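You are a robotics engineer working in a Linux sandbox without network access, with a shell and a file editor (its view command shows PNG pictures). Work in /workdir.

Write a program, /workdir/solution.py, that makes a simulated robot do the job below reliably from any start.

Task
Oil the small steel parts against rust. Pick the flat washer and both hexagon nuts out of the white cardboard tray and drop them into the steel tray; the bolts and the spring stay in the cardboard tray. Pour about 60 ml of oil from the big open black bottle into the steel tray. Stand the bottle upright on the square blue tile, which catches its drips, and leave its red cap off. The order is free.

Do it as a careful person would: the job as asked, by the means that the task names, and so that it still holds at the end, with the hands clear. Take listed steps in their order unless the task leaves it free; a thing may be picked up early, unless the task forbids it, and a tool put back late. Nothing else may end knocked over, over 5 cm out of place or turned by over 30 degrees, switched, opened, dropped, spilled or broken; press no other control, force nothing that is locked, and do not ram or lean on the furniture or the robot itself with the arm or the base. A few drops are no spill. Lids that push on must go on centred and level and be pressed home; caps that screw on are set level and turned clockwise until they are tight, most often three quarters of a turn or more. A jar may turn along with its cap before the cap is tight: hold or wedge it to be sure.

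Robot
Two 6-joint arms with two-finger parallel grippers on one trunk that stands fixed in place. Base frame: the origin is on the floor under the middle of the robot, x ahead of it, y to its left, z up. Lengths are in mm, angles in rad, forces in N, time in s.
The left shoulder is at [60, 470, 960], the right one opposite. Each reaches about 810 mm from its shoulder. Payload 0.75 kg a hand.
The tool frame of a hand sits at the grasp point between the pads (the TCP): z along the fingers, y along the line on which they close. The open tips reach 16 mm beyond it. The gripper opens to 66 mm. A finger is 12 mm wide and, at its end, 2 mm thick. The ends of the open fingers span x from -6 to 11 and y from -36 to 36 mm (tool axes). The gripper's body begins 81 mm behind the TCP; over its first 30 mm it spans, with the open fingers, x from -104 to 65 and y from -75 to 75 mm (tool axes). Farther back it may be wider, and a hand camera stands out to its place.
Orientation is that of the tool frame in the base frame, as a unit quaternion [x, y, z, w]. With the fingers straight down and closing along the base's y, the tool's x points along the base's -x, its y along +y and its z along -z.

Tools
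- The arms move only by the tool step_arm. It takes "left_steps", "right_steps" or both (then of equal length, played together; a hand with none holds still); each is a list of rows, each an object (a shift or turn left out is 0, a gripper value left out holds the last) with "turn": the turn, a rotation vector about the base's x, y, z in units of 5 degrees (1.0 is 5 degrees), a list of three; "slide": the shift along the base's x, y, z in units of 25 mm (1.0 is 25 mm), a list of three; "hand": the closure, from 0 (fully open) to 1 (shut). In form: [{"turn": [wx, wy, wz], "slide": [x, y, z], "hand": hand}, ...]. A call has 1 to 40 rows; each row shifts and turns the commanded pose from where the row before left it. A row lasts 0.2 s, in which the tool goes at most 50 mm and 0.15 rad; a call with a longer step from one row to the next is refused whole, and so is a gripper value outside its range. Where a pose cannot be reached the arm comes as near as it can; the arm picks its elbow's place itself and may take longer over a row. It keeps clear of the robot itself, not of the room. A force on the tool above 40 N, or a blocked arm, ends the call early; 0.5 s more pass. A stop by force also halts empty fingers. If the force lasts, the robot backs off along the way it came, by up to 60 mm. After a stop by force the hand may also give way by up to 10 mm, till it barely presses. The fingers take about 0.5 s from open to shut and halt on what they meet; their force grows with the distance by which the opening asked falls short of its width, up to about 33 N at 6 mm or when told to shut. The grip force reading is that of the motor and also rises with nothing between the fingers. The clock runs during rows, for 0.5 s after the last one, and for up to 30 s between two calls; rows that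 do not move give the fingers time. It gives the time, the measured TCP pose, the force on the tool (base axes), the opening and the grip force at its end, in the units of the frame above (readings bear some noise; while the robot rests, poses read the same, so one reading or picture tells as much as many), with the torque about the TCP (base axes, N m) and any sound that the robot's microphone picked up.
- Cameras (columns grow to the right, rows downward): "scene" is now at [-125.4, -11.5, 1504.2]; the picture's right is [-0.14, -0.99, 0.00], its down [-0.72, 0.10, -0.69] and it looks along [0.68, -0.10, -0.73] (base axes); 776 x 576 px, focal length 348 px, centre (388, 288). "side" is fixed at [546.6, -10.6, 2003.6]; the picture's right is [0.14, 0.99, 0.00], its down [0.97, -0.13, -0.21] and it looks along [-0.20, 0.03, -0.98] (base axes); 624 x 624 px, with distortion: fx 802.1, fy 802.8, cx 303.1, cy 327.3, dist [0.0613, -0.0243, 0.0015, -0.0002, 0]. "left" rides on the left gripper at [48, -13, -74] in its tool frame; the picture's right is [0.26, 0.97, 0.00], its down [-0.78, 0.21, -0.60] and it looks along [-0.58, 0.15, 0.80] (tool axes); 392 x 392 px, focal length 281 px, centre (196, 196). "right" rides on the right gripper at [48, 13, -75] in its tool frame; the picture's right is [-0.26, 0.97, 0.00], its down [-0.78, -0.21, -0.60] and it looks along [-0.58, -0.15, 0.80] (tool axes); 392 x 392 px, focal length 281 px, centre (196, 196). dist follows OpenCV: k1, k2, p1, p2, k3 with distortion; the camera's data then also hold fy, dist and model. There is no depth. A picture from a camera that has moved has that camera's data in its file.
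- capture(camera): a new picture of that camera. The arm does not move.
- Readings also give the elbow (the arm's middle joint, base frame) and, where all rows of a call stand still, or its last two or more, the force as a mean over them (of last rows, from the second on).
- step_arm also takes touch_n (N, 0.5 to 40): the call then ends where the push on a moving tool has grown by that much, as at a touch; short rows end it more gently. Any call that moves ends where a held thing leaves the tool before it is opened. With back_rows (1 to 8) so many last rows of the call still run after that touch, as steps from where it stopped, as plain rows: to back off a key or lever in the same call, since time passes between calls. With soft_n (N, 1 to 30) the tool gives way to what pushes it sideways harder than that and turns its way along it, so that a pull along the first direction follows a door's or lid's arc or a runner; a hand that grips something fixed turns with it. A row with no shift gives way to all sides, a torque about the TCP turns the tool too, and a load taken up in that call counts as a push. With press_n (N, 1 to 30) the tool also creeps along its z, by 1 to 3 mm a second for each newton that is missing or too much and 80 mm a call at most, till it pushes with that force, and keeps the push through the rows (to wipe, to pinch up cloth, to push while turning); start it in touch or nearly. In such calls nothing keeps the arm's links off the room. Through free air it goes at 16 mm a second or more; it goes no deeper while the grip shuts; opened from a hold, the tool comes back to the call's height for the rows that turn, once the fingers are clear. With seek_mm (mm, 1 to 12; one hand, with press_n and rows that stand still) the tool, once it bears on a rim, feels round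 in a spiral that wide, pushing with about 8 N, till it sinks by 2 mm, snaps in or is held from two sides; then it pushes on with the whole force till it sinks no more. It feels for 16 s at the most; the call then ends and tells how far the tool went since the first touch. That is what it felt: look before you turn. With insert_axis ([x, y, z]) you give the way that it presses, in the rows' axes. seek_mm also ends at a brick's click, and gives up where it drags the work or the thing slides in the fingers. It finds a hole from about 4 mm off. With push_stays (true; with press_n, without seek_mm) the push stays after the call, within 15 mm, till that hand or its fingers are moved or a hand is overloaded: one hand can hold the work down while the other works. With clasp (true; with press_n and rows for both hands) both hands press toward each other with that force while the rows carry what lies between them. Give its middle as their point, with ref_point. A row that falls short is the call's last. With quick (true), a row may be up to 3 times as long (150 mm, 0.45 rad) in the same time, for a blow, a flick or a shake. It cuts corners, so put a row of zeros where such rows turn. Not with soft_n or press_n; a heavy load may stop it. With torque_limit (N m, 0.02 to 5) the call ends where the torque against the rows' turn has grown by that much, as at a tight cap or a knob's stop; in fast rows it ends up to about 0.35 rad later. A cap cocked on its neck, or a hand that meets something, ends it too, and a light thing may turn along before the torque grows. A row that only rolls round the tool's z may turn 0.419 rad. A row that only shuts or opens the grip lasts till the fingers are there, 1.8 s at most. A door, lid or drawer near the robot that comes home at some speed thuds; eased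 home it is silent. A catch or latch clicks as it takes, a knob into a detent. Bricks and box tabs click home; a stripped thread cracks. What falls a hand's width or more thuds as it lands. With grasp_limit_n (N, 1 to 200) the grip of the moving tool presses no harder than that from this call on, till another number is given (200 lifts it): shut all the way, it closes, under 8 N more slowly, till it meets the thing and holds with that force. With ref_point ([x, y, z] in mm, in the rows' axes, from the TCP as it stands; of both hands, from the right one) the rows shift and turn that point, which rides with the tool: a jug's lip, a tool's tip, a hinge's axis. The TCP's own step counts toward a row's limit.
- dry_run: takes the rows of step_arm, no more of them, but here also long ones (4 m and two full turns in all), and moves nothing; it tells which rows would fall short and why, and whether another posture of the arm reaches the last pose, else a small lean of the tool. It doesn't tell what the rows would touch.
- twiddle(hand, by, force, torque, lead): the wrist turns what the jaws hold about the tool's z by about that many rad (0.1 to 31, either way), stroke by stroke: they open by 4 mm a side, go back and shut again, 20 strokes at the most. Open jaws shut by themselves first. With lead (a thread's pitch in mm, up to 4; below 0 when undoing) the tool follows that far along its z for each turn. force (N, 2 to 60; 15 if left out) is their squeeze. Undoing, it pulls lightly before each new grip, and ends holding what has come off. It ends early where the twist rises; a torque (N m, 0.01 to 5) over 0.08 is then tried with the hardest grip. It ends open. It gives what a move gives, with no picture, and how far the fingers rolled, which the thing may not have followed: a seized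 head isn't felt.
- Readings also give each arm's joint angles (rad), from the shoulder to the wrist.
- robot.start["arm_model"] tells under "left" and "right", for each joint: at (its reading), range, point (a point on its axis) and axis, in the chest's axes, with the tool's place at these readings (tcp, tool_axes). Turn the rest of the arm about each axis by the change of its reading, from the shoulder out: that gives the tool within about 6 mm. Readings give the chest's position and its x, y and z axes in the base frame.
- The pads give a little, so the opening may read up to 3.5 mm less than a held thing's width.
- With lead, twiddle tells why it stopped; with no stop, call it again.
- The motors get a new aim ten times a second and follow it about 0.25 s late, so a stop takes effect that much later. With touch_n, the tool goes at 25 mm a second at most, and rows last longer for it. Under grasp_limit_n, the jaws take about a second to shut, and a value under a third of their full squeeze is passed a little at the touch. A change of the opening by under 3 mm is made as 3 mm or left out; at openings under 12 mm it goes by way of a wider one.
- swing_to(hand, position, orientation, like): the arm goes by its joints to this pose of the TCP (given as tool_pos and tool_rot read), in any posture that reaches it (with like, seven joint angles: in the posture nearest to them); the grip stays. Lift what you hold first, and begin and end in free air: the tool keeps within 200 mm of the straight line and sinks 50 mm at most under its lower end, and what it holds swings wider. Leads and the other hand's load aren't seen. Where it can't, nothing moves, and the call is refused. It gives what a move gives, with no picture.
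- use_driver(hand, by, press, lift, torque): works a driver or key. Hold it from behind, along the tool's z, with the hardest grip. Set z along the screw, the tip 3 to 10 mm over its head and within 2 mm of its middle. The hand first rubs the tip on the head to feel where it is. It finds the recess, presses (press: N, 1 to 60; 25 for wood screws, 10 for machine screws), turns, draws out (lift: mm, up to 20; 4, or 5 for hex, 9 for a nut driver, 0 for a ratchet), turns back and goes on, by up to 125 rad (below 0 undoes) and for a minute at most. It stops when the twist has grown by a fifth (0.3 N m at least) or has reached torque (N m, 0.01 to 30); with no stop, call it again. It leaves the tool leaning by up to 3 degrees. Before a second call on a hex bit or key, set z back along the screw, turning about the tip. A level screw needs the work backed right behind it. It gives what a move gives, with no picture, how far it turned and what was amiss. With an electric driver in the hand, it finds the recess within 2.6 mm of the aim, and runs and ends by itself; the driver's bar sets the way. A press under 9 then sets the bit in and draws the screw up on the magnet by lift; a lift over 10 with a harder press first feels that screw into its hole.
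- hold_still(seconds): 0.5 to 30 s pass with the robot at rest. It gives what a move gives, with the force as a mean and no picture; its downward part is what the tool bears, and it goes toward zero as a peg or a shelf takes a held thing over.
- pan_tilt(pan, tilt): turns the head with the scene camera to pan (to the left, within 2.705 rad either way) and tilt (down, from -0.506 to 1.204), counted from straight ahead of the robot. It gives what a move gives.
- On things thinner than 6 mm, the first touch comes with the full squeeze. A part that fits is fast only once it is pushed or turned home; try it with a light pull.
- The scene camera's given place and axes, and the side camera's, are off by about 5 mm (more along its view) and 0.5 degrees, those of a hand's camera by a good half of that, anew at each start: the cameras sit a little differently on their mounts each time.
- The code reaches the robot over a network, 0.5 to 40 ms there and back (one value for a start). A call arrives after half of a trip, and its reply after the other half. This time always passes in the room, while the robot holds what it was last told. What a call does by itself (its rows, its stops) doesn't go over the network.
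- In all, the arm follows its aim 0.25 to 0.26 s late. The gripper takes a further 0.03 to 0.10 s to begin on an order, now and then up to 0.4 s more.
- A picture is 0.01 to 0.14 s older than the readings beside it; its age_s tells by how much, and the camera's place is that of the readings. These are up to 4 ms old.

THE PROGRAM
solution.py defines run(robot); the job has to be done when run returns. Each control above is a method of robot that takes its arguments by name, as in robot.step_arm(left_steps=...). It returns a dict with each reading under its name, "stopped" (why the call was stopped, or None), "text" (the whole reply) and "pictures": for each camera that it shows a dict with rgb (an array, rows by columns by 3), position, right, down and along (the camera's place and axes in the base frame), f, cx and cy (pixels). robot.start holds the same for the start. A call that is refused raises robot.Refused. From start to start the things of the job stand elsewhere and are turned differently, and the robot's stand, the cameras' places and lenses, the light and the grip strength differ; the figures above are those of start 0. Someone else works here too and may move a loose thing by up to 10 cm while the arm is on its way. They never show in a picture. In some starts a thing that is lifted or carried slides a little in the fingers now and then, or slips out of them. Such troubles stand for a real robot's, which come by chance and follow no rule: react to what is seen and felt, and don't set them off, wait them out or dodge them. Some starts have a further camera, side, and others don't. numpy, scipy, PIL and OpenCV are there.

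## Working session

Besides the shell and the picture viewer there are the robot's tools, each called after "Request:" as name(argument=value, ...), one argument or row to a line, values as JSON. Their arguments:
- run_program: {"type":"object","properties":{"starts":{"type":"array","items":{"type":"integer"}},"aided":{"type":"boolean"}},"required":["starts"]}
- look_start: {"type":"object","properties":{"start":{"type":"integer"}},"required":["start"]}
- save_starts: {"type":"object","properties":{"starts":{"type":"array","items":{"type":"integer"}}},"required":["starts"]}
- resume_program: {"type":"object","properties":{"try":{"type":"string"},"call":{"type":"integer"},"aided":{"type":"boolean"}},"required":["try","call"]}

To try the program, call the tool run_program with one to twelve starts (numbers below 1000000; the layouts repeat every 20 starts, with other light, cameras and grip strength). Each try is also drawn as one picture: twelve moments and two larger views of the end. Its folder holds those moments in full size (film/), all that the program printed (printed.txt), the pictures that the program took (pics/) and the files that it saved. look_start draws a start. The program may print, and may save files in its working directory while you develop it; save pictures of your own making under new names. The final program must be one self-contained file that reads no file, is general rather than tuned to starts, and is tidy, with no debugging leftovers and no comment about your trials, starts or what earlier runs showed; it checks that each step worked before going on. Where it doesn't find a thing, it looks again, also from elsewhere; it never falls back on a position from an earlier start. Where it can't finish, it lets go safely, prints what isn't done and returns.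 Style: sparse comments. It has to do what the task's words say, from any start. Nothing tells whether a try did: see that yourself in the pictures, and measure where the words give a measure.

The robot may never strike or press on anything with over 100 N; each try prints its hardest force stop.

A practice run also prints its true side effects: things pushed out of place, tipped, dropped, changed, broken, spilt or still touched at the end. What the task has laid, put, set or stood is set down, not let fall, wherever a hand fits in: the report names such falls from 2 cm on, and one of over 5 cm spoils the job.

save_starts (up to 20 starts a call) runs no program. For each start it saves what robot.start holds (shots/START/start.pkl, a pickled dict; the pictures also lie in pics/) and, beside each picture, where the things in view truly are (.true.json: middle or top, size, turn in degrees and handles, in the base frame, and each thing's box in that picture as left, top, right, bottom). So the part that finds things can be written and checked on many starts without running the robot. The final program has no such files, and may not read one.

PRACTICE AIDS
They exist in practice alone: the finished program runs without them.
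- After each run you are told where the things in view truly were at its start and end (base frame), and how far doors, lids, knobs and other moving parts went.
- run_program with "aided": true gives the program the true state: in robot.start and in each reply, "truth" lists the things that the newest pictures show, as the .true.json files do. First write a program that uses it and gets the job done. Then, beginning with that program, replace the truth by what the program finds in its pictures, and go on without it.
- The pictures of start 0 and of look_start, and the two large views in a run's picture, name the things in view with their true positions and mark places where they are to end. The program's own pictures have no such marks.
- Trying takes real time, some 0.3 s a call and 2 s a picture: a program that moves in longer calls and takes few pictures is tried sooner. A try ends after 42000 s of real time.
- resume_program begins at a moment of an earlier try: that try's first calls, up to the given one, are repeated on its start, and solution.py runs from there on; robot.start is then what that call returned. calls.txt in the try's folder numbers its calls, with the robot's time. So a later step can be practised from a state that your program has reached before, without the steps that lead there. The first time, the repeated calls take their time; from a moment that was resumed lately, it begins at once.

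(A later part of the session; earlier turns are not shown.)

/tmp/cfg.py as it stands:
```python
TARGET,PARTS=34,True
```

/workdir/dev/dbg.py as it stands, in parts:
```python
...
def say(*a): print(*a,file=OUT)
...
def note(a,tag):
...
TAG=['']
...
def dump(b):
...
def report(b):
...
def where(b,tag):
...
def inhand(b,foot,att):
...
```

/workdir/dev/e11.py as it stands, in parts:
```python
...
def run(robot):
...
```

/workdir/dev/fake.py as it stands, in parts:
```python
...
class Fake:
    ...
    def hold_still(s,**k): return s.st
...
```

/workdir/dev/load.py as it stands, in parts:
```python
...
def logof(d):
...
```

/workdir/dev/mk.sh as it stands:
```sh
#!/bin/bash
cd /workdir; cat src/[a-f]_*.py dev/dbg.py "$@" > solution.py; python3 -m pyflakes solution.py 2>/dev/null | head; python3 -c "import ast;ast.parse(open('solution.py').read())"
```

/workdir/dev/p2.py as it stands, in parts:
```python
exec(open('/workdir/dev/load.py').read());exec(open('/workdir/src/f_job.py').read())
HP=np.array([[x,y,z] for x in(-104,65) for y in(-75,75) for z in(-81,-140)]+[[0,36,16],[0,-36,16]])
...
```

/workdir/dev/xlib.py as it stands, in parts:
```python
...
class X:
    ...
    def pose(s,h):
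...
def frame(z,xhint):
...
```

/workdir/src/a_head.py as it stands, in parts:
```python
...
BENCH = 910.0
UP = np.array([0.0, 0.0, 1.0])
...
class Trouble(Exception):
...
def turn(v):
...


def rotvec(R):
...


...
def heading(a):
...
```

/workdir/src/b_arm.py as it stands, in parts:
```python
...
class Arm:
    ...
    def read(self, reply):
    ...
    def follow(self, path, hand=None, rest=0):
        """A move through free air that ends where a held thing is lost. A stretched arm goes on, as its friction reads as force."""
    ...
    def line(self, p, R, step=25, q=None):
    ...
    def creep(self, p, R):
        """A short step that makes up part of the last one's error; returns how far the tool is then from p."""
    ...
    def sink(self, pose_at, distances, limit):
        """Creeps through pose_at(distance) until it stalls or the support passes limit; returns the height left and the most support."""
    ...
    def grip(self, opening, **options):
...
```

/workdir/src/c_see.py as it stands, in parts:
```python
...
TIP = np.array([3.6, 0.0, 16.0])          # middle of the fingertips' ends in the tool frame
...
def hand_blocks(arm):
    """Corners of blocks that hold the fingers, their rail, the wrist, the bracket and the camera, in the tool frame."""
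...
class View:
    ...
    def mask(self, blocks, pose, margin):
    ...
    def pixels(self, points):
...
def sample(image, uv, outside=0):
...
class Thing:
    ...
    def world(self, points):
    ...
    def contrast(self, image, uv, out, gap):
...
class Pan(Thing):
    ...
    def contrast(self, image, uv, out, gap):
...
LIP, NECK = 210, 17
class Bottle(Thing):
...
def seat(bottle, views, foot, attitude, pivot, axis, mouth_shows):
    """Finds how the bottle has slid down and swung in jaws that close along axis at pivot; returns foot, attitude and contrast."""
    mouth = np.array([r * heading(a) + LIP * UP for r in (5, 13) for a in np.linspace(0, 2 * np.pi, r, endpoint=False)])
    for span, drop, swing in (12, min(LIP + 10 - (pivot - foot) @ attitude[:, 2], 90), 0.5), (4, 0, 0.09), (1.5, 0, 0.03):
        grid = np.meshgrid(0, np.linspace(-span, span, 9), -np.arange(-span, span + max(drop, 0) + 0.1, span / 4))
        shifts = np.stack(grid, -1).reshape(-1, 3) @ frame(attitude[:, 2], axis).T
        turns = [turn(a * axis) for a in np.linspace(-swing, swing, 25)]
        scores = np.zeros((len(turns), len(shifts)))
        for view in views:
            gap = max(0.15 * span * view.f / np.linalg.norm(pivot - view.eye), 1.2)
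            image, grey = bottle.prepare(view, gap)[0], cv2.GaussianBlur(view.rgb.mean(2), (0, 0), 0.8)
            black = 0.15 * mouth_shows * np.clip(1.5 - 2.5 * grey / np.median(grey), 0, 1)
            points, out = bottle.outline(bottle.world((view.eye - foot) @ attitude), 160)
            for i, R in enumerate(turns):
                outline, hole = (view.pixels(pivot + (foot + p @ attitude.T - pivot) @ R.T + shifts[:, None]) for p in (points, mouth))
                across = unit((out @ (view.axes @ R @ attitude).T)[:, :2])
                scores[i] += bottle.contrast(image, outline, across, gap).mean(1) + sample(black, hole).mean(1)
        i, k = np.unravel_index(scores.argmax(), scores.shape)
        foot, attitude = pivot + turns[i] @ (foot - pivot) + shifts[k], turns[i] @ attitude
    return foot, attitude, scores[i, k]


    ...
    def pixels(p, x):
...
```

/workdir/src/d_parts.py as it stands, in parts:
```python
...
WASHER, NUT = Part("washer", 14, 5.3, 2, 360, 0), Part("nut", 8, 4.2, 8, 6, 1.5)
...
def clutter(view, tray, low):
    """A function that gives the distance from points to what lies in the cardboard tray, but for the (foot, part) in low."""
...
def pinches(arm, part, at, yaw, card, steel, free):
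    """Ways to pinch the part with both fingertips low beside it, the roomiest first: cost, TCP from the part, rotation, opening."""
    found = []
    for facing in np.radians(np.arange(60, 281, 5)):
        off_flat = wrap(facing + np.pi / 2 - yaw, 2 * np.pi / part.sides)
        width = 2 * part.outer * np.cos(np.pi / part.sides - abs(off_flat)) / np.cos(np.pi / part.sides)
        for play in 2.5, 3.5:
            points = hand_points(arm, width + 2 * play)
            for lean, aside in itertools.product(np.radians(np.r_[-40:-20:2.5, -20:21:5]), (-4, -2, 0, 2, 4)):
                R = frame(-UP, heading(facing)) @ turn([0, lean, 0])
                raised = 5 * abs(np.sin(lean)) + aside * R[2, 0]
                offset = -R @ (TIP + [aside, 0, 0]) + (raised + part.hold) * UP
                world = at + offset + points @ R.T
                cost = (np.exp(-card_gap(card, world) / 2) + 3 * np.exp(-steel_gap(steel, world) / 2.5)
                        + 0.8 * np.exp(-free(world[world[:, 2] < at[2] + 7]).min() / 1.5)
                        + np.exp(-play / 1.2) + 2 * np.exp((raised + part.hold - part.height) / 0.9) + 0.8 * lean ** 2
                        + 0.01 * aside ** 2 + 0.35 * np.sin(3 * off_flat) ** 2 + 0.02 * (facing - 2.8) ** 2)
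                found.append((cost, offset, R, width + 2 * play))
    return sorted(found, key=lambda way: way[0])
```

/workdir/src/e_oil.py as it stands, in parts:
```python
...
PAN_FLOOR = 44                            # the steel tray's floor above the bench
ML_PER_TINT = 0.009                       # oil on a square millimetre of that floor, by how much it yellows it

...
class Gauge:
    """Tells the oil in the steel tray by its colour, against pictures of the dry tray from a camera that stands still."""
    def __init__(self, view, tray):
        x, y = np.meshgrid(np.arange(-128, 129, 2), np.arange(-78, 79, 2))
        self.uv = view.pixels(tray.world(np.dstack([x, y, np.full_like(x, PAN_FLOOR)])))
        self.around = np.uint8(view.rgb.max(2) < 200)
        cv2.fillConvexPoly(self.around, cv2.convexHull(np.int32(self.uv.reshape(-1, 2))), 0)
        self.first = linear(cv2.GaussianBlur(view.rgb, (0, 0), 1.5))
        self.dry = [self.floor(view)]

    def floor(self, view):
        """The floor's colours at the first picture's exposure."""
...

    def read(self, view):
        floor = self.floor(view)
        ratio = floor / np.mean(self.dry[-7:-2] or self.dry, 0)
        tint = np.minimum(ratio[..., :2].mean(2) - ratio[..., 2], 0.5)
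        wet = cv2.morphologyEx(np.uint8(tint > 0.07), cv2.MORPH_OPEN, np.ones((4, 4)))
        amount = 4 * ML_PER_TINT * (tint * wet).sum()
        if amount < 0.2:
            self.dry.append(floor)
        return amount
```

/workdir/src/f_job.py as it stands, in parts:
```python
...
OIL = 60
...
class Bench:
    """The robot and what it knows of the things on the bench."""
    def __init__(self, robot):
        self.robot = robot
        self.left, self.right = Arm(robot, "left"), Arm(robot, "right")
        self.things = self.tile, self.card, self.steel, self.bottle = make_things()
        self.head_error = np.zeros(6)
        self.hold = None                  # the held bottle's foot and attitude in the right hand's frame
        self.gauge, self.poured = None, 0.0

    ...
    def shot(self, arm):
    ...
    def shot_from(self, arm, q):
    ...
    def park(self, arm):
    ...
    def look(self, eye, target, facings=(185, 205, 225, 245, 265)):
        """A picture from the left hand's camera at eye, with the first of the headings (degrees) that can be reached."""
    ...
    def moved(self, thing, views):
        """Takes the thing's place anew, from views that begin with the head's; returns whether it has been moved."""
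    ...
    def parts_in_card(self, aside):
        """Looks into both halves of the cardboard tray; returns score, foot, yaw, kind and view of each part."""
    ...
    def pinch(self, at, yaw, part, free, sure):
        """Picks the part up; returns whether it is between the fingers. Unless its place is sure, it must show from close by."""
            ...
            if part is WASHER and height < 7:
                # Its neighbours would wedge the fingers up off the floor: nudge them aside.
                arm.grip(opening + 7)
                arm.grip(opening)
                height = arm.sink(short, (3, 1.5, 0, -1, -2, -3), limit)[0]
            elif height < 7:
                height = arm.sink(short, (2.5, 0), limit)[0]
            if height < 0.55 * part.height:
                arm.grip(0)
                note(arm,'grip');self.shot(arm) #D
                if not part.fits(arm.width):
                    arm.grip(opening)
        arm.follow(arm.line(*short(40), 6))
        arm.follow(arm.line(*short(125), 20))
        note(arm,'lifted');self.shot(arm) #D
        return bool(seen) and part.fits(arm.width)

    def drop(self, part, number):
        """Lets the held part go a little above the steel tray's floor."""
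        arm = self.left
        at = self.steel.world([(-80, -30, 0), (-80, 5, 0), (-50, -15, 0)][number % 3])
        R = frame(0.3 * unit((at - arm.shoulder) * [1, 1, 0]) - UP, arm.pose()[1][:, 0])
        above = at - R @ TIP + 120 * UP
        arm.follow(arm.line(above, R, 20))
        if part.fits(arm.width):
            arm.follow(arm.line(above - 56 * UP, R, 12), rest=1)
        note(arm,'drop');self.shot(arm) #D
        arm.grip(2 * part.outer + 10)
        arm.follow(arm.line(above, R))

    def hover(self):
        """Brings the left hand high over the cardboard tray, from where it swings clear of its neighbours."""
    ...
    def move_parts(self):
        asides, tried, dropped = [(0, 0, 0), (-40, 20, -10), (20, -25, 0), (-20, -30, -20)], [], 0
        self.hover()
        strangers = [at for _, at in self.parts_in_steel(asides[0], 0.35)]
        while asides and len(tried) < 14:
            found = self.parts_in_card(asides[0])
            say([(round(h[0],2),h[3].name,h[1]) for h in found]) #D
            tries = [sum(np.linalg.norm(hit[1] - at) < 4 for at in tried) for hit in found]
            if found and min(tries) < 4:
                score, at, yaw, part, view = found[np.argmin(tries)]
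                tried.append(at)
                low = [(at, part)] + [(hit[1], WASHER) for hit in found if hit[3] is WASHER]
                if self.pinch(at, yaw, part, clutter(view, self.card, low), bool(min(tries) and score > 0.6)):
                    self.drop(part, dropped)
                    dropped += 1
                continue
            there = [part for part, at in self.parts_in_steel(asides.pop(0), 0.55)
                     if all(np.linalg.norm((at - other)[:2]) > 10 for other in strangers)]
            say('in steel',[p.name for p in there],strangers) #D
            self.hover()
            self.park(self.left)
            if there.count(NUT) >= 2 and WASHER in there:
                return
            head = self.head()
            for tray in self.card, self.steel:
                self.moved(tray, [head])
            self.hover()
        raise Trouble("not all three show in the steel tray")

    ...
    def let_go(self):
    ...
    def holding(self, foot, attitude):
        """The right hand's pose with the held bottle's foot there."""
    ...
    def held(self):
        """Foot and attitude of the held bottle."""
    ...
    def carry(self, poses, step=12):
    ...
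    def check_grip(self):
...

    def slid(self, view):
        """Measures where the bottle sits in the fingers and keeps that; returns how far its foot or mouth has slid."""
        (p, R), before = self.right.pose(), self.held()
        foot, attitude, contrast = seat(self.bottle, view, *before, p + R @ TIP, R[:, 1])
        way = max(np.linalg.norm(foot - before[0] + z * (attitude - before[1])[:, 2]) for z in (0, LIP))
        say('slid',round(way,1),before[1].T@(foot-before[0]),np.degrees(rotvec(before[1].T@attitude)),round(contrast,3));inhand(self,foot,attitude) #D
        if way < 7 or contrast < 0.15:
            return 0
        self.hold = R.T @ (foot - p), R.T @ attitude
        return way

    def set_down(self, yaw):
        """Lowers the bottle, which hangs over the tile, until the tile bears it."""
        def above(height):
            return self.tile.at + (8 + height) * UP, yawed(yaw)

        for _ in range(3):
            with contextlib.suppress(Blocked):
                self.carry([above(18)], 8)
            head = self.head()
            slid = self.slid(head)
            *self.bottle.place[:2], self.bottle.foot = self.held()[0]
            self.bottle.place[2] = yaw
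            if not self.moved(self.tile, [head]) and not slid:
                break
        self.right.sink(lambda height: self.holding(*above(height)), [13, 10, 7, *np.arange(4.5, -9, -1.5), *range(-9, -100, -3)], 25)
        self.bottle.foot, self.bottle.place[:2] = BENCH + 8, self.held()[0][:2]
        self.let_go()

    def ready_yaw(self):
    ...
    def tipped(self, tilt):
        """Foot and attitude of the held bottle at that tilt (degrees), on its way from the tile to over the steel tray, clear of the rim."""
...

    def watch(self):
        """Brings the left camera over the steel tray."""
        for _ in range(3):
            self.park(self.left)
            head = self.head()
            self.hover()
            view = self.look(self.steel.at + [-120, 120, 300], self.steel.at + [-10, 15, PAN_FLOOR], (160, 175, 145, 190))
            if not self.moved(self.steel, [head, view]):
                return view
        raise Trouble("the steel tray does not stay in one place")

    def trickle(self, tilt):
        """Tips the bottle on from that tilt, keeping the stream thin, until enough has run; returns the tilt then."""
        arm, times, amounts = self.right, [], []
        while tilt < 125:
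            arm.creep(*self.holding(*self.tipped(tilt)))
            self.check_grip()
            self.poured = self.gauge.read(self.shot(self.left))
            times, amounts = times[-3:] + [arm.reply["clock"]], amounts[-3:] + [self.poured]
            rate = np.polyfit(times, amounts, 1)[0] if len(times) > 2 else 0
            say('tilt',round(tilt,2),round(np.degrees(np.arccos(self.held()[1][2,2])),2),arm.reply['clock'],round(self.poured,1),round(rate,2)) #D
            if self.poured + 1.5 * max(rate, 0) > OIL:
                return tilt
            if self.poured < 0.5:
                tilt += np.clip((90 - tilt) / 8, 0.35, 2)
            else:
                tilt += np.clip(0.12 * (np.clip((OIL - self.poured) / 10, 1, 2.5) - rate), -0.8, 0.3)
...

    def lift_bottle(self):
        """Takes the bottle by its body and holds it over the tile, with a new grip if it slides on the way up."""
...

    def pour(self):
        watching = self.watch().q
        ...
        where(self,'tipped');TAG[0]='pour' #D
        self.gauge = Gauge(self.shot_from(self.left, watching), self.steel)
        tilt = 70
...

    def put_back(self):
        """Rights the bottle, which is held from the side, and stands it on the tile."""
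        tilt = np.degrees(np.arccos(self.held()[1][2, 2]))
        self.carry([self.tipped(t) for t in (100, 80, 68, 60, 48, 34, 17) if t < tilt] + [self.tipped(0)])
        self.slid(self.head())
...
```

```bash
cd /workdir && python3 - <<'E'
def rep(a,b):
    global s
    assert s.count(a)==1,(s.count(a),a)
    s=s.replace(a,b)
s=open('src/c_see.py').read()
rep("""@ attitude), 160)
            for i, R""","""@ attitude), 160)
            shown = max(sample(view.free, view.pixels(foot + points @ attitude.T)).sum(), 30)
            for i, R""")
rep("bottle.contrast(image, outline, across, gap).mean(1) + sample","bottle.contrast(image, outline, across, gap).sum(1) / shown / len(views) + sample")
open('src/c_see.py','w').write(s)
E
python3 dev/x2.py 021_start4 021_start7 021_start19
cat > dev/x8.py <<'E'
exec(open('/workdir/dev/load.py').read())
for d in sys.argv[1:]:
    A,T,V,L=logof(d)
    ks=[i for i,v in enumerate(V) if L['views'][i]['hold'] is not None and v.tag in('bottle','back') and v.cam!='right' and L['views'][i]['rw']>45]
    for i in ks:
        v=V[i];r=L['views'][i];a=A['right'];a.width=r['rw'];p,R=a.pose(v.qs[1]);hold=r['hold']
        if v.cam=='left': v.mask(hand_blocks(a),(p,R),4)
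        foot,att=p+R@hold[0],R@hold[1];b=T[3];o=[]
        for up in 0,50:
            f,a2,sc=seat(b,[v],foot+up*att[:,2],att,p+R@TIP,R[:,1],True)
            o+=['mouth',att.T@(f+a2@[0,0,LIP]-foot)-[0,0,LIP],'foot',att.T@(f-foot),round(sc,3)]
        print(d,v.cam,*o)
E
python3 dev/x8.py 021_start4 021_start7 021_start19
```

```text
021_start4 mouth [2.03 2.04 0.52] foot [-0.44 -0.44  0.54] 0.177 mouth [ 3.84  3.86 -0.07] foot [-0.97 -0.98  0.04] 0.165
021_start4 mouth [2.55 2.56 0.33] foot [0.08 0.08 0.36] 0.172 mouth [2.93 2.94 0.26] foot [0.58 0.59 0.28] 0.169
021_start4 mouth [1.65 1.67 0.07] foot [-0.44 -0.44  0.09] 0.169 mouth [ 5.38  5.41 -0.1 ] foot [-0.42 -0.42  0.06] 0.163
021_start4 mouth [ 6.8   6.84 -0.07] foot [-4.79 -4.82  0.57] 0.137 mouth [ 5.04  5.07 -0.13] foot [-3.1  -3.12  0.19] 0.138
021_start4 mouth [7.65 7.7  0.06] foot [-5.04 -5.07  0.83] 0.127 mouth [6.98 7.03 0.1 ] foot [-4.85 -4.88  0.77] 0.128
021_start7 mouth [-1.62  1.57 -1.5 ] foot [ 0.52 -0.5  -1.48] 0.157 mouth [-1.58  1.52 -1.56] foot [-0.32  0.31 -1.55] 0.154
021_start7 mouth [-2.54  2.45 -1.93] foot [ 0.36 -0.35 -1.9 ] 0.158 mouth [-2.72  2.63 -1.86] foot [ 0.43 -0.41 -1.82] 0.156
021_start7 mouth [ 0.45 -0.43 -1.38] foot [ 0.45 -0.43 -1.37] 0.16 mouth [-0.44  0.43 -1.27] foot [ 1.2  -1.15 -1.26] 0.155
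021_start7 mouth [-5.83  5.62 -2.37] foot [ 3.36 -3.24 -1.98] 0.18 mouth [-4.3   4.15 -2.23] foot [ 3.26 -3.14 -1.96] 0.19
021_start7 mouth [-6.17  5.95 -2.38] foot [ 2.64 -2.55 -2.02] 0.177 mouth [-4.3   4.15 -2.05] foot [ 3.25 -3.13 -1.79] 0.177
021_start19 mouth [5.19 5.76 0.25] foot [-1.25 -1.39  0.47] 0.185 mouth [5.71 6.33 0.43] foot [-2.02 -2.24  0.75] 0.183
021_start19 mouth [5.16 5.73 0.25] foot [-0.57 -0.64  0.43] 0.189 mouth [5.4  6.   0.42] foot [-0.92 -1.02  0.63] 0.187
021_start19 mouth [5.19 5.76 0.26] foot [-1.25 -1.39  0.48] 0.172 mouth [5.4  6.   0.42] foot [-0.92 -1.02  0.63] 0.171
021_start19 mouth [4.07 4.52 0.11] foot [2.32 2.57 0.13] 0.167 mouth [3.53 3.91 0.29] foot [2.   2.22 0.3 ] 0.168
021_start19 mouth [3.19 3.54 0.58] foot [0.15 0.17 0.63] 0.168 mouth [5.11 5.67 0.24] foot [-0.28 -0.31  0.39] 0.161
021_start4 scene mouth [ 1.28 -0.   -2.36] foot [ 0.75 -0.   -2.36] 0.388 mouth [ 1.28 -0.   -2.36] foot [ 0.75  0.   -2.36] 0.388
021_start4 left mouth [ 3.08 -0.    5.81] foot [-0.42 -0.    5.83] 0.283 mouth [ 2.85 -0.    5.35] foot [-0.65 -0.    5.38] 0.286
021_start4 scene mouth [-1.6  -0.   -5.74] foot [ 1.54 -0.   -5.72] 0.392 mouth [-0.28  0.   -6.66] foot [ 0.77  0.   -6.65] 0.389
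021_start4 scene mouth [-2.87 -0.   -6.14] foot [ 0.81 -0.   -6.1 ] 0.39 mouth [-2.84  0.   -6.14] foot [ 0.83  0.   -6.1 ] 0.39
021_start7 scene mouth [ 0.81  0.   -2.67] foot [ 2.38  0.   -2.67] 0.366 mouth [ 0.81  0.   -2.67] foot [ 2.39  0.   -2.67] 0.366
021_start7 left mouth [ 1.29 -0.    4.02] foot [ 0.76 -0.    4.02] 0.262 mouth [ 1.29 -0.    4.02] foot [ 0.76 -0.    4.02] 0.262
021_start7 scene mouth [ 1.53  0.   -1.95] foot [ 0.48 -0.   -1.95] 0.343 mouth [ 1.56  0.   -1.95] foot [ 0.51 -0.   -1.95] 0.343
021_start7 scene mouth [ 3.03  0.   -2.07] foot [-2.22  0.   -2.  ] 0.3 mouth [ 3.02  0.   -2.07] foot [-2.23  0.   -2.  ] 0.3
021_start19 scene mouth [ 0.72  0.   -0.02] foot [ 1.24  0.   -0.01] 0.403 mouth [ 0.72  0.   -0.02] foot [ 1.24  0.   -0.01] 0.403
021_start19 left mouth [ 0.17 -0.   -2.13] foot [-1.75 -0.   -2.12] 0.272 mouth [-0.38 -0.   -2.38] foot [-0.91  0.   -2.38] 0.272
021_start19 scene mouth [ 0.73  0.   -3.4 ] foot [ 1.25  0.   -3.4 ] 0.383 mouth [ 1.29  0.   -3.72] foot [ 0.76  0.   -3.72] 0.383
021_start19 scene mouth [-0.17  0.   -3.78] foot [ 0.88  0.   -3.78] 0.381 mouth [-0.16  0.   -3.78] foot [ 0.89  0.   -3.78] 0.381
```

```bash
cd /workdir && python3 - <<'E'
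def rep(a,b):
    global s
    assert s.count(a)==1,(s.count(a),a)
    s=s.replace(a,b)
s=open('src/f_job.py').read()
a=s.index('    def slid(self');b=s.index('    def set_down(')
s=s[:a]+'''    def slid(self, view):
        """Measures where the bottle sits in the fingers and keeps that; returns how far it has slid."""
        (p, R), before, by_its_body = self.right.pose(), self.held(), self.right.width > 45
        views = [view] if by_its_body else [view, self.shot(self.right)]
        foot, attitude, contrast = seat(self.bottle, views, *before, p + R @ TIP, R[:, 1], by_its_body)
        way = max(np.linalg.norm(foot - before[0] + z * (attitude - before[1])[:, 2]) for z in (0, 170))
        say('slid',round(way,1),before[1].T@(foot-before[0]),np.degrees(rotvec(before[1].T@attitude)),round(contrast,3));inhand(self,foot,attitude) #D
        if way < 10 or contrast < 0.11 + 0.08 * by_its_body:
            return 0
        self.hold = R.T @ (foot - p), R.T @ attitude
        return way

'''+s[b:]
a=s.index('    def trickle(self');b=s.index('    def lift_bottle(')
s=s[:a]+'''    def trickle(self, gauge):
        """Tips the bottle on, keeping the stream thin, until enough has run."""
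        arm, tilt, times, amounts = self.right, 70, [], []
        while tilt < 125:
            arm.creep(*self.holding(*self.tipped(tilt)))
            self.check_grip()
            self.poured += gauge.rise(self.shot(self.left))
            times, amounts = times[-3:] + [arm.reply["clock"]], amounts[-3:] + [self.poured]
            rate = np.polyfit(times, amounts, 1)[0] if len(times) > 2 else 0
            say('tilt',round(tilt,2),round(np.degrees(np.arccos(self.held()[1][2,2])),2),arm.reply['clock'],round(self.poured,1),round(rate,2),round(gauge.amount,1)) #D
            if self.poured + 0.7 * max(rate, 0) > OIL:
                return
            tilt += np.clip((90 - tilt) / 8, 0.35, 2) if gauge.amount < 1 else np.clip(0.07 * (3 - rate), -0.6, 0.25)

'''+s[b:]
a=s.index("        self.gauge = Gauge(");b=s.index('    def put_back(')
s=s[:a]+'''        self.trickle(Gauge(self.shot_from(self.left, watching), self.steel))
        self.carry([self.tipped(self.tilt() - 10)], 8)
        TAG[0]='back' #D
        self.put_back()
        if abs(self.poured - OIL) > 10:
            raise Trouble(f"the steel tray holds about {self.poured:.0f} ml")

    def tilt(self):
        return np.degrees(np.arccos(min(self.held()[1][2, 2], 1)))

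'''+s[b:]
rep("""        tilt = np.degrees(np.arccos(self.held()[1][2, 2]))
""","")
rep("if t < tilt]","if t < self.tilt()]")
rep("self.gauge, self.poured = None, 0.0","self.poured = 0.0")
rep("""    def drop(self, part, number):
        \"\"\"Lets the held part go a little above the steel tray's floor.\"\"\"
        arm = self.left
        at = self.steel.world([(-80, -30, 0), (-80, 5, 0), (-50, -15, 0)][number % 3])
""","""    def drop(self, part, place):
        \"\"\"Lets the held part go a little above that place on the steel tray's floor.\"\"\"
        arm = self.left
        at = self.steel.world([*place, 0])
""")
rep("""        asides, tried, dropped = [(0, 0, 0), (-40, 20, -10), (20, -25, 0), (-20, -30, -20)], [], 0
""","""        asides, tried = [(0, 0, 0), (-40, 20, -10), (20, -25, 0), (-20, -30, -20)], []
        places = itertools.cycle([(-86, 32), (-84, 0), (-50, 8), (-42, -30), (-14, -10), (8, -36)])
""")
rep("""                    self.drop(part, dropped)
                    dropped += 1
""","""                    self.drop(part, next(places))
""")
rep("""                arm.grip(0)
                note(arm,'grip');self.shot(arm) #D
                if not part""","""                arm.grip(0, grasp_limit_n=14)
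                note(arm,'grip');self.shot(arm) #D
                if not part""")
open('src/f_job.py','w').write(s)
s=open('src/d_parts.py').read()
rep("0.01 * aside ** 2","0.025 * aside ** 2")
open('src/d_parts.py','w').write(s)
s=open('src/e_oil.py').read()
rep("ML_PER_TINT = 0.009 ","ML_PER_TINT = 0.016 ")
rep("""        self.dry = [self.floor(view)]
""","""        self.dry = [self.floor(view)]
        self.amount = self.change = 0.0
""")
rep("""    def read(self, view):
        floor""","""    def rise(self, view):
        \"\"\"The oil that has come since the last picture. A sudden change of colour, as when the pool comes to rest, is left out.\"\"\"
        floor""")
rep("""        if amount < 0.2:
            self.dry.append(floor)
        return amount
""","""        if amount < 0.35:
            self.dry.append(floor)
        before, self.change, self.amount = self.change, amount - self.amount, amount
        return self.change if abs(self.change - before) < 9 else 0.0
""")
open('src/e_oil.py','w').write(s)
E
python3 dev/w7.py | head -13 | cut -c1-170; cat dev/fake2.py
```

```text
[0, 0, 0] nut [346.75 111.93 914.  ] 0 0.31 facing 170.0 lean -27.0 gaps 19.5 10.8 [ 1.21  0.01  1.69 -0.47  1.2   1.14] 2.0
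[0, 0, 0] nut [359.84  83.14 914.  ] 0 0.62 facing 180.0 lean -35.0 gaps 10.0 8.7 [ 1.32  0.16  1.57 -0.66  1.28  1.46] 2.0
[0, 0, 0] nut [367.    43.67 914.  ] 0 1.2 facing 180.0 lean -40.0 gaps 6.2 4.4 [ 1.38  0.28  1.45 -0.75  1.3   1.54] 2.0
[0, 0, 0] nut [373.12  14.15 914.  ] 90 3.49 facing -160.0 lean -40.0 gaps -1.2 3.1 [ 1.39  0.73  0.71 -0.75  1.76  1.62] 3.9
[0, 0, 0] nut [358.49 153.38 914.  ] 0 1.62 facing -165.0 lean -37.0 gaps 1.8 5.3 [ 1.33  0.1   1.67 -0.71  1.4   1.72] 2.0
[0, 0, 0] nut [366.8   83.87 914.  ] 0 1.32 facing 180.0 lean -40.0 gaps 3.8 6.0 [ 1.37  0.15  1.64 -0.76  1.25  1.57] 2.0
[0, 0, 0] nut [372.76  84.49 914.  ] 0 4.01 facing 180.0 lean -40.0 gaps 0.2 2.3 [ 1.36  0.15  1.64 -0.76  1.24  1.56] 2.0
[0, 0, 0] nut [364.19 166.05 914.  ] 0 1.75 facing 100.0 lean -30.0 gaps -0.6 14.3 [ 0.5  -0.16  1.9   0.41  1.11 -1.04] 2.0
[0, 0, 0] nut [381.34   2.94 914.  ] 199 4.14 facing -90.0 lean -35.0 gaps -1.4 2.8 None 6.4
[0, 0, 0] washer [346.75 111.93 914.  ] 0 1.01 facing 180.0 lean -25.0 gaps 20.1 10.2 [ 1.2   0.11  1.55 -0.46  1.32  1.27] 2.0
[0, 0, 0] washer [359.84  83.14 914.  ] 0 1.43 facing 180.0 lean -40.0 gaps 6.0 8.8 [ 1.37  0.16  1.64 -0.76  1.25  1.57] 2.0
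[0, 0, 0] washer [367.    43.67 914.  ] 0 2.78 facing 180.0 lean -40.0 gaps 3.0 2.2 [ 1.38  0.29  1.45 -0.75  1.3   1.54] 2.0
[0, 0, 0] washer [373.12  14.15 914.  ] 37 4.01 facing -155.0 lean -40.0 gaps -1.5 3.9 [ 1.38  0.89  0.42 -0.77  1.9   1.59] 2.9
# crash check with perception stubbed out
import sys,os
exec(open('/workdir/dev/fake.py').read().split("if __name__")[0])
ld={};exec(open('/workdir/dev/load.py').read(),ld)
os.chdir('/tmp')
for s in map(int,sys.argv[1].split(',')):
    g={};exec(open('/workdir/solution.py').read(),g);B=g['Bench']
    def survey(b):
        for a in(b.left,b.right): b.park(a)
        b.tile.place[:]=ld['true'](s,'wall tile');b.bottle.place[:]=ld['true'](s,'motor oil')
        b.card.place[:]=np.array([330,80,1.68])+ld['OFF'](s);b.steel.place[:]=np.array([490,80,0])+ld['OFF'](s)
    B.survey=survey;B.slid=lambda *a:0;B.moved=lambda *a:False;g['search']=lambda *a:0;g['where']=lambda *a:0
    EL=[];fol=g['Arm'].follow
    def ff(a,path,*x,**k):
        EL.append((round(float(min(q[2] for q in path)),2),a.name[0],sys._getframe(1).f_code.co_name,sys._getframe(2).f_code.co_name,sys._getframe(3).f_code.co_name));return fol(a,path,*x,**k)
    g['Arm'].follow=ff
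    def pic(b,aside):
        k=len([e for e in EL if e[2]=='drop'])//3
        for al in(-45,45): at=b.card.at+al*g['heading'](b.card.place[2]%np.pi);v=b.look(at+[-35,0,240],at+[-10,0,0])
        return [(1,np.array(p)+ld['OFF'](s),-1.48,part,v) for p,part in(((297,51,914),g['NUT']),((313,159,914),g['NUT']),((320,129,914),g['WASHER']))][k:]
    B.parts_in_card=pic;g['clutter']=lambda *a:(lambda p:np.full(len(p),9.));g['Part'].fits=lambda *a:True
    g['spot']=lambda part,v,tray,half,floor,least=.5:[] if least<.4 else [(1,np.array(p)+ld['OFF'](s),0) for p in((297,51,914),(313,159,914),(320,129,914))]
    grip=g['Arm'].grip
    def fg(a,o,**k):
        grip(a,o,**k)
        if o==0:
            z=a.pose()[0][2];w=34 if z>1080 else 55 if z>980 else 17
            a.width=a.robot.st[a.name+'_gripper_width']=w
        return a.width
    g['Arm'].grip=fg
    r=Fake(s,g['Arm']);g['run'](r);Q=np.array([t[2] for t in r.trace if t[1]=='right']);print(s,r.n,'calls',round(r.st['clock']),'min elbow',Q[:,2].min().round(2),'min q6',Q[:,4].min().round(2),end=' ');print(sorted(set(e for e in EL if e[0]<1.0))[:9]);sys.stdout.flush();os.system('grep TROUBLE /tmp/out.txt')
```

```bash
cd /workdir && python3 - <<'E'
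def rep(a,b):
    global s
    assert s.count(a)==1,(s.count(a),a)
    s=s.replace(a,b)
s=open('src/f_job.py').read()
a=s.index('    def watch(self');b=s.index('    def trickle(')
s=s[:a]+'''    def watch(self):
        return self.look(self.steel.at + [-120, 120, 300], self.steel.at + [-10, 15, PAN_FLOOR], (160, 175, 145, 190))

'''+s[b:]
a=s.index('    def pour(self');b=s.index('    def tilt(')
s=s[:a]+'''    def aim_bottle(self):
        """Brings the bottle's mouth over the steel tray and checks both; returns a view of the dry tray."""
        self.carry([self.tipped(tilt) for tilt in (17, 34, 48, 60)])
        for _ in range(4):
            self.carry([self.tipped(68)])
            foot, attitude = self.held()
            view = self.look(foot + 120 * attitude[:, 2] + [-100, 150, 230], foot + 170 * attitude[:, 2], (240, 260, 280))
            view.mask(hand_blocks(self.right), self.right.pose(), 4)
            slid, view = self.slid(view), self.watch()
            if not self.moved(self.steel, [self.head(), view]) and not slid:
                where(self,'tipped');TAG[0]='pour' #D
                return self.shot(self.left)
        raise Trouble("the bottle could not be aimed")

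    def pour(self):
        if self.poured < 3:
            self.park(self.left)
            head = self.head()
            self.hover()
            self.moved(self.steel, [head, self.watch()])
            self.lift_bottle()
            self.trickle(Gauge(self.aim_bottle(), self.steel))
            self.carry([self.tipped(self.tilt() - 10)], 8)
            self.robot.hold_still(seconds=4)          # for the last drops
            TAG[0]='after';self.shot(self.left);TAG[0]='back' #D
            self.put_back()
        if abs(self.poured - OIL) > 10:
            raise Trouble(f"the steel tray holds about {self.poured:.0f} ml")

'''+s[b:]
rep("""        self.right.sink(lambda height: self.holding(*above(height)), [13, 10, 7, *np.arange(4.5, -9, -1.5), *range(-9, -100, -3)], 25)
        self.bottle.foot, self.bottle.place[:2] = BENCH + 8, self.held()[0][:2]
        self.let_go()
""","""        self.lower(*above(0), 13)

    def lower(self, foot, attitude, height):
        \"\"\"Lowers the bottle from that height over its place until it is borne, and lets go.\"\"\"
        heights = [*np.arange(height, 6, -3), *np.arange(4.5, -9, -1.5), *range(-9, -100, -3)]
        self.right.sink(lambda up: self.holding(foot + up * UP, attitude), heights, 25)
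        self.bottle.foot, self.bottle.place[:2] = foot[2], self.held()[0][:2]
        self.let_go()
""")
rep('"""Lowers the bottle, which hangs over the tile, until the tile bears it."""','"""Stands the bottle, which hangs over the tile, on its middle."""')
s+='''
    def withdraw(self):
        """Stands the bottle down if it is held, and takes both hands away from the bench."""
        with contextlib.suppress(Trouble, self.robot.Refused):
            if self.hold and self.right.width > 45:
                self.put_back()
        with contextlib.suppress(Trouble, self.robot.Refused):
            if self.hold and self.tilt() < 12:
                foot, attitude = self.held()
                self.lower(np.r_[foot[:2], BENCH], attitude, foot[2] - BENCH)
        for arm in [self.left] + [self.right] * (not self.hold):
            p, R = arm.pose()
            with contextlib.suppress(Trouble, self.robot.Refused):
                if p[2] < BENCH + 130:
                    arm.follow(arm.line(p - 120 * R[:, 2], R, 10))
            with contextlib.suppress(Trouble, self.robot.Refused):
                self.park(arm)

    def attempt(self, step):
        """Tries a step twice at the most; returns why it failed, or None."""
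        for _ in range(2):
            try:
                return step()
            except (Trouble, self.robot.Refused) as trouble:
                reason = str(trouble)
                say('TROUBLE',reason) #D
                self.withdraw()
        return reason


def run(robot):
    bench = Bench(robot)
    lost = bench.attempt(bench.survey)
    for name, step in (("washer and nuts into the steel tray", bench.move_parts), (f"pouring {OIL} ml of oil", bench.pour),
                       ("bottle onto the tile", bench.onto_tile)):
        TAG[0]={'w':'parts','p':'bottle','b':'end'}[name[0]] #D
        reason = lost or bench.attempt(step)
        if reason:
            print(f"Not done: {name} ({reason})")
    bench.withdraw()
'''
open('src/f_job.py','w').write(s)
E
cat > dev/e12.py <<'E'
# wraps the real run(): logs; DUMP = starts whose rest is dumped on the bench; RIM = put a nut under the rim first
def dump_rest(b):
    def pose(t):
        foot,att=b.tipped(t);return foot+[-35,-150,70],att
    b.carry([(b.tipped(60)[0]+[-60,-50,70],b.tipped(60)[1]),pose(60),pose(85),pose(100),pose(115),pose(128)])
    b.robot.hold_still(seconds=30);b.robot.hold_still(seconds=15)
    b.carry([pose(100),pose(60),pose(40)])
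def under_rim(b):
    l=b.left;b.hover()
    f=b.parts_in_card((0,0,0));score,at,yaw,part,view=min([h for h in f if h[3] is NUT],key=lambda h:h[1][1])
    if not b.pinch(at,yaw,part,clutter(view,b.card,[(at,part)]),True): return
    R=l.pose()[1];to=at+[30,-6,0]
    l.follow(l.line(to-R@TIP+60*UP,R));l.follow(l.line(to-R@TIP+5*UP,R,5),rest=1);l.grip(26);l.follow(l.line(to-R@TIP+120*UP,R,10))
    R=frame(-UP,heading(np.pi))@turn([0,-0.68,0]);p=to+[-14,0,6.5]-R@TIP
    l.follow(l.line(p-100*R[:,2],R),hand=8);l.follow(l.line(p+30*UP-[5,0,0],R,10))
    for z in(22,14,8,3,0): l.creep(p+z*UP,R)
    for x in np.arange(3,RIM,3): l.creep(p+[x,0,0],R)
    l.follow(l.line(l.pose()[0]-110*R[:,2],R,10))
_run=run
def run(robot):
    B=[];init,back,mp,sv=Bench.__init__,Bench.put_back,Bench.move_parts,Bench.survey
    def i2(b,r): init(b,r);B.append(b)
    def b2(b):
        if DUMP: dump_rest(b)
        back(b)
    def m2(b):
        if RIM: under_rim(b)
        Bench.move_parts=mp;mp(b)
    def s2(b): sv(b);report(b);where(b,'start')
    Bench.__init__,Bench.put_back,Bench.move_parts,Bench.survey=i2,b2,m2,s2
    if ONLY_PARTS: Bench.pour=Bench.onto_tile=lambda b:None
    try: _run(robot)
    finally: dump(B[0])
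E
echo "DUMP,RIM,ONLY_PARTS=1,40,0" > /tmp/cfg.py; dev/mk.sh dev/e12.py /tmp/cfg.py; timeout 550 python3 dev/fake2.py 0,3 | cut -c1-300| tail -8
```

```text
Not done: pouring 60 ml of oil (the steel tray holds about 0 ml)
0 622 calls 762 min elbow 0.97 min q6 0.29 [(0.69, 'l', 'under_rim', 'm2', 'attempt'), (0.76, 'l', 'shot_from', 'look', 'pic'), (0.77, 'l', 'shot_from', 'look', 'watch'), (0.78, 'l', 'shot_from', 'look', 'aim_bottle'), (0.81, 'l', 'park', 'withdraw', 'attempt'), (0.81, 'l', 'shot_from', 'look', 'pic
TROUBLE the steel tray holds about 0 ml
TROUBLE the steel tray holds about 0 ml
Not done: pouring 60 ml of oil (the steel tray holds about 0 ml)
3 609 calls 760 min elbow 0.99 min q6 0.34 [(0.58, 'l', 'under_rim', 'm2', 'attempt'), (0.73, 'l', 'shot_from', 'look', 'pic'), (0.79, 'l', 'shot_from', 'look', 'pic'), (0.8, 'l', 'under_rim', 'm2', 'attempt'), (0.81, 'l', 'pinch', 'move_parts', 'm2'), (0.81, 'l', 'pinch', 'under_rim', 'm2'), (0.86,
TROUBLE the steel tray holds about 0 ml
TROUBLE the steel tray holds about 0 ml
```

Request:
run_program(
  starts=[3,14,11,2],
  aided=true,
)

```text
start 3: the program ran to its end; ended at 585 s after 457 calls; force stops 0; side effects: spilled 127 ml or g; something was spilt; picture: runs/022_start3/film.png
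truly, at the start (base frame, mm): M10 washer middle [320.0, 129.0, 915.0], turned -83.0 degrees; steel parts tray middle [490.0, 80.0, 973.0], turned 180.0 degrees; M10 nut middle [313.0, 159.0, 918.0], turned -86.0 degrees; motor oil bottle middle [511.0, -106.0, 1021.0], turned -72.0 degrees; wall tile middle [346.0, -198.0, 914.0], turned 169.0 degrees; front catch of the bit case middle [367.0, 338.0, 1166.0], turned to -0.0 degrees (shut 0.0, open 80.0); bit case middle [450.0, 374.0, 1052.0], turned -90.0 degrees; oil filter middle [350.0, 590.0, 945.0], turned -180.0 degrees; bit case lid middle [450.0, 309.0, 1033.0], turned to -0.0 degrees (shut 0.0, open 88.0); rear catch of the bit case middle [533.0, 338.0, 1166.0], turned to -0.0 degrees (shut 0.0, open 80.0); planter trough middle [548.0, -470.0, 985.0], turned -90.0 degrees; threadlock bottle middle [350.0, 700.0, 945.0], turned -180.0 degrees; lid middle [400.0, 260.0, 921.0], turned -180.0 degrees; brake pad middle [470.0, 647.0, 915.0], turned -180.0 degrees; M8 x 30 bolt middle [453.0, 129.0, 962.0], turned 177.0 degrees; grease tin middle [350.0, 850.0, 957.0], turned -180.0 degrees
truly, at the end (base frame, mm): M10 washer middle [438.0, 87.0, 955.0], turned -74.0 degrees; steel parts tray middle [491.0, 83.0, 972.0], turned -179.0 degrees; M10 nut middle [402.0, 76.0, 958.0], turned -101.0 degrees; M10 nut middle [403.0, 107.0, 958.0], turned -93.0 degrees; motor oil bottle middle [345.0, -196.0, 1029.0], turned -150.0 degrees; wall tile middle [346.0, -198.0, 914.0], turned 169.0 degrees; front catch of the bit case middle [367.0, 338.0, 1166.0], turned to -0.0 degrees (shut 0.0, open 80.0); bit case middle [450.0, 374.0, 1052.0], turned -90.0 degrees; bit case lid middle [450.0, 309.0, 1033.0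], turned to -0.0 degrees (shut 0.0, open 88.0); rear catch of the bit case middle [533.0, 338.0, 1166.0], turned to -0.0 degrees (shut 0.0, open 80.0); lid middle [400.0, 260.0, 921.0], turned -180.0 degrees; planter trough middle [548.0, -470.0, 985.0], turned -90.0 degrees; M8 x 40 bolt middle [302.0, 88.0, 921.0], turned -79.0 degrees; oil filter middle [350.0, 590.0, 945.0], turned -180.0 degrees; 30 mm spring middle [324.0, 82.0, 921.0], turned -86.0 degrees; M8 x 30 bolt middle [453.0, 131.0, 961.0], turned 178.0 degrees
truly, parts that move: front catch of the bit case turns from 0 (shut) to 80 (open) degrees: -0 at the start, -0 to -0 on the way, -0 at the end; bit case lid turns from 0 (shut) to 88 (open) degrees: -0 at the start, -0 to -0 on the way, -0 at the end; rear catch of the bit case turns from 0 (shut) to 80 (open) degrees: -0 at the start, -0 to -0 on the way, -0 at the end; far bench drawer slides from 0 (shut) to 416 (open) mm: 0 at the start, 0 to 0 on the way, -0 at the end; stickered bench drawer slides from 0 (shut) to 416 (open) mm: 0 at the start, 0 to 0 on the way, 0 at the end

start 14: the program ran to its end; ended at 578 s after 446 calls; force stops 0; side effects: spilled 129 ml or g; something was spilt; picture: runs/022_start14/film.png
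truly, at the start (base frame, mm): M10 washer middle [320.0, 129.0, 915.0], turned -83.0 degrees; steel parts tray middle [490.0, 80.0, 973.0], turned 180.0 degrees; M10 nut middle [297.0, 51.0, 918.0], turned -85.0 degrees; M10 nut middle [313.0, 159.0, 918.0], turned -86.0 degrees; motor oil bottle middle [575.0, -184.0, 1021.0], turned 13.0 degrees; wall tile middle [347.0, -263.0, 914.0], turned 169.0 degrees; front catch of the bit case middle [367.0, 338.0, 1166.0], turned to -0.0 degrees (shut 0.0, open 80.0); bit case middle [450.0, 374.0, 1052.0], turned -90.0 degrees; oil filter middle [350.0, 590.0, 945.0], turned -180.0 degrees; bit case lid middle [450.0, 309.0, 1033.0], turned to -0.0 degrees (shut 0.0, open 88.0); rear catch of the bit case middle [533.0, 338.0, 1166.0], turned to -0.0 degrees (shut 0.0, open 80.0); planter trough middle [548.0, -470.0, 985.0], turned -90.0 degrees; threadlock bottle middle [350.0, 700.0, 945.0], turned -180.0 degrees; lid middle [400.0, 260.0, 921.0], turned -180.0 degrees; brake pad middle [470.0, 647.0, 915.0], turned -180.0 degrees; M8 x 40 bolt middle [287.0, 143.0, 921.0], turned -80.0 degrees
truly, at the end (base frame, mm): M10 washer middle [440.0, 88.0, 954.0], turned -76.0 degrees; steel parts tray middle [489.0, 83.0, 971.0], turned -179.0 degrees; M10 nut middle [401.0, 114.0, 958.0], turned -89.0 degrees; M10 nut middle [404.0, 80.0, 958.0], turned -79.0 degrees; motor oil bottle middle [348.0, -260.0, 1029.0], turned 21.0 degrees; wall tile middle [347.0, -263.0, 914.0], turned 169.0 degrees; front catch of the bit case middle [367.0, 338.0, 1166.0], turned to -0.0 degrees (shut 0.0, open 80.0); bit case middle [450.0, 374.0, 1052.0], turned -90.0 degrees; bit case lid middle [450.0, 309.0, 1033.0], turned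 to -0.0 degrees (shut 0.0, open 88.0); rear catch of the bit case middle [533.0, 338.0, 1166.0], turned to -0.0 degrees (shut 0.0, open 80.0); lid middle [400.0, 260.0, 921.0], turned -180.0 degrees; M8 x 40 bolt middle [287.0, 140.0, 921.0], turned -77.0 degrees; planter trough middle [548.0, -470.0, 985.0], turned -90.0 degrees; M8 x 40 bolt middle [303.0, 92.0, 921.0], turned -78.0 degrees; oil filter middle [350.0, 590.0, 945.0], turned -180.0 degrees; 30 mm spring middle [322.0, 85.0, 921.0], turned -86.0 degrees
truly, parts that move: front catch of the bit case turns from 0 (shut) to 80 (open) degrees: -0 at the start, -0 to -0 on the way, -0 at the end; bit case lid turns from 0 (shut) to 88 (open) degrees: -0 at the start, -0 to -0 on the way, -0 at the end; rear catch of the bit case turns from 0 (shut) to 80 (open) degrees: -0 at the start, -0 to -0 on the way, -0 at the end; far bench drawer slides from 0 (shut) to 416 (open) mm: 0 at the start, 0 to 0 on the way, 0 at the end; stickered bench drawer slides from 0 (shut) to 416 (open) mm: 0 at the start, 0 to 0 on the way, 0 at the end

start 11: the program ran to its end; ended at 574 s after 440 calls; force stops 0; side effects: spilled 173 ml or g; something was spilt; picture: runs/022_start11/film.png
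truly, at the start (base frame, mm): M10 washer middle [320.0, 129.0, 915.0], turned -83.0 degrees; steel parts tray middle [490.0, 80.0, 973.0], turned 180.0 degrees; M10 nut middle [297.0, 51.0, 918.0], turned -85.0 degrees; M10 nut middle [313.0, 159.0, 918.0], turned -86.0 degrees; motor oil bottle middle [499.0, -82.0, 1021.0], turned 159.0 degrees; wall tile middle [325.0, -182.0, 914.0], turned -3.0 degrees; front catch of the bit case middle [367.0, 338.0, 1166.0], turned to -0.0 degrees (shut 0.0, open 80.0); bit case middle [450.0, 374.0, 1052.0], turned -90.0 degrees; oil filter middle [350.0, 590.0, 945.0], turned -180.0 degrees; bit case lid middle [450.0, 309.0, 1033.0], turned to -0.0 degrees (shut 0.0, open 88.0); rear catch of the bit case middle [533.0, 338.0, 1166.0], turned to -0.0 degrees (shut 0.0, open 80.0); planter trough middle [548.0, -470.0, 985.0], turned -90.0 degrees; threadlock bottle middle [350.0, 700.0, 945.0], turned -180.0 degrees; lid middle [400.0, 260.0, 921.0], turned -180.0 degrees; brake pad middle [470.0, 647.0, 915.0], turned -180.0 degrees; M8 x 40 bolt middle [287.0, 143.0, 921.0], turned -80.0 degrees
truly, at the end (base frame, mm): M10 washer middle [445.0, 89.0, 955.0], turned -77.0 degrees; steel parts tray middle [488.0, 80.0, 972.0], turned 180.0 degrees; M10 nut middle [398.0, 108.0, 958.0], turned -89.0 degrees; M10 nut middle [406.0, 80.0, 958.0], turned -97.0 degrees; motor oil bottle middle [323.0, -181.0, 1029.0], turned -148.0 degrees; wall tile middle [325.0, -182.0, 914.0], turned -2.0 degrees; front catch of the bit case middle [367.0, 338.0, 1166.0], turned to -0.0 degrees (shut 0.0, open 80.0); bit case middle [450.0, 374.0, 1052.0], turned -90.0 degrees; bit case lid middle [450.0, 309.0, 1033.0], turned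 to -0.0 degrees (shut 0.0, open 88.0); rear catch of the bit case middle [533.0, 338.0, 1166.0], turned to -0.0 degrees (shut 0.0, open 80.0); lid middle [400.0, 260.0, 921.0], turned -180.0 degrees; M8 x 40 bolt middle [287.0, 141.0, 921.0], turned -80.0 degrees; planter trough middle [548.0, -470.0, 985.0], turned -90.0 degrees; M8 x 40 bolt middle [293.0, 90.0, 921.0], turned -80.0 degrees; oil filter middle [350.0, 590.0, 945.0], turned -180.0 degrees; 30 mm spring middle [320.0, 81.0, 921.0], turned -87.0 degrees
truly, parts that move: front catch of the bit case turns from 0 (shut) to 80 (open) degrees: -0 at the start, -0 to -0 on the way, -0 at the end; bit case lid turns from 0 (shut) to 88 (open) degrees: -0 at the start, -0 to -0 on the way, -0 at the end; rear catch of the bit case turns from 0 (shut) to 80 (open) degrees: -0 at the start, -0 to -0 on the way, -0 at the end; far bench drawer slides from 0 (shut) to 416 (open) mm: 0 at the start, 0 to 0 on the way, 0 at the end; stickered bench drawer slides from 0 (shut) to 416 (open) mm: 0 at the start, 0 to 0 on the way, 0 at the end

start 2: the program ran to its end; ended at 567 s after 445 calls; force stops 0; side effects: spilled 152 ml or g; something was spilt; picture: runs/022_start2/film.png
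truly, at the start (base frame, mm): M10 washer middle [320.0, 129.0, 915.0], turned -83.0 degrees; steel parts tray middle [490.0, 80.0, 973.0], turned 180.0 degrees; M10 nut middle [297.0, 51.0, 918.0], turned -85.0 degrees; M10 nut middle [313.0, 159.0, 918.0], turned -86.0 degrees; motor oil bottle middle [479.0, -160.0, 1021.0], turned -139.0 degrees; wall tile middle [306.0, -177.0, 914.0], turned -177.0 degrees; front catch of the bit case middle [367.0, 338.0, 1166.0], turned to -0.0 degrees (shut 0.0, open 80.0); bit case middle [450.0, 374.0, 1052.0], turned -90.0 degrees; oil filter middle [350.0, 590.0, 945.0], turned -180.0 degrees; bit case lid middle [450.0, 309.0, 1033.0], turned to -0.0 degrees (shut 0.0, open 88.0); rear catch of the bit case middle [533.0, 338.0, 1166.0], turned to -0.0 degrees (shut 0.0, open 80.0); planter trough middle [548.0, -470.0, 985.0], turned -90.0 degrees; threadlock bottle middle [350.0, 700.0, 945.0], turned -180.0 degrees; lid middle [400.0, 260.0, 921.0], turned -180.0 degrees; brake pad middle [470.0, 647.0, 915.0], turned -180.0 degrees; M8 x 40 bolt middle [287.0, 143.0, 921.0], turned -80.0 degrees
truly, at the end (base frame, mm): M10 washer middle [441.0, 87.0, 955.0], turned -74.0 degrees; steel parts tray middle [491.0, 82.0, 972.0], turned -179.0 degrees; M10 nut middle [402.0, 81.0, 958.0], turned -91.0 degrees; M10 nut middle [399.0, 109.0, 958.0], turned -100.0 degrees; motor oil bottle middle [305.0, -174.0, 1029.0], turned -144.0 degrees; wall tile middle [306.0, -177.0, 914.0], turned -177.0 degrees; front catch of the bit case middle [367.0, 338.0, 1166.0], turned to -0.0 degrees (shut 0.0, open 80.0); bit case lid middle [450.0, 309.0, 1033.0], turned to -0.0 degrees (shut 0.0, open 88.0); bit case middle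 [450.0, 374.0, 1052.0], turned -90.0 degrees; rear catch of the bit case middle [533.0, 338.0, 1166.0], turned to -0.0 degrees (shut 0.0, open 80.0); M8 x 40 bolt middle [288.0, 140.0, 921.0], turned -78.0 degrees; lid middle [400.0, 260.0, 921.0], turned -180.0 degrees; planter trough middle [548.0, -470.0, 985.0], turned -90.0 degrees; M8 x 40 bolt middle [302.0, 89.0, 921.0], turned -81.0 degrees; 30 mm spring middle [322.0, 83.0, 921.0], turned -87.0 degrees; oil filter middle [350.0, 590.0, 945.0], turned -180.0 degrees
truly, parts that move: front catch of the bit case turns from 0 (shut) to 80 (open) degrees: -0 at the start, -0 to -0 on the way, -0 at the end; bit case lid turns from 0 (shut) to 88 (open) degrees: -0 at the start, -0 to -0 on the way, -0 at the end; rear catch of the bit case turns from 0 (shut) to 80 (open) degrees: -0 at the start, -0 to -0 on the way, -0 at the end; far bench drawer slides from 0 (shut) to 416 (open) mm: 0 at the start, 0 to 0 on the way, 0 at the end; stickered bench drawer slides from 0 (shut) to 416 (open) mm: 0 at the start, 0 to 0 on the way, 0 at the end
```

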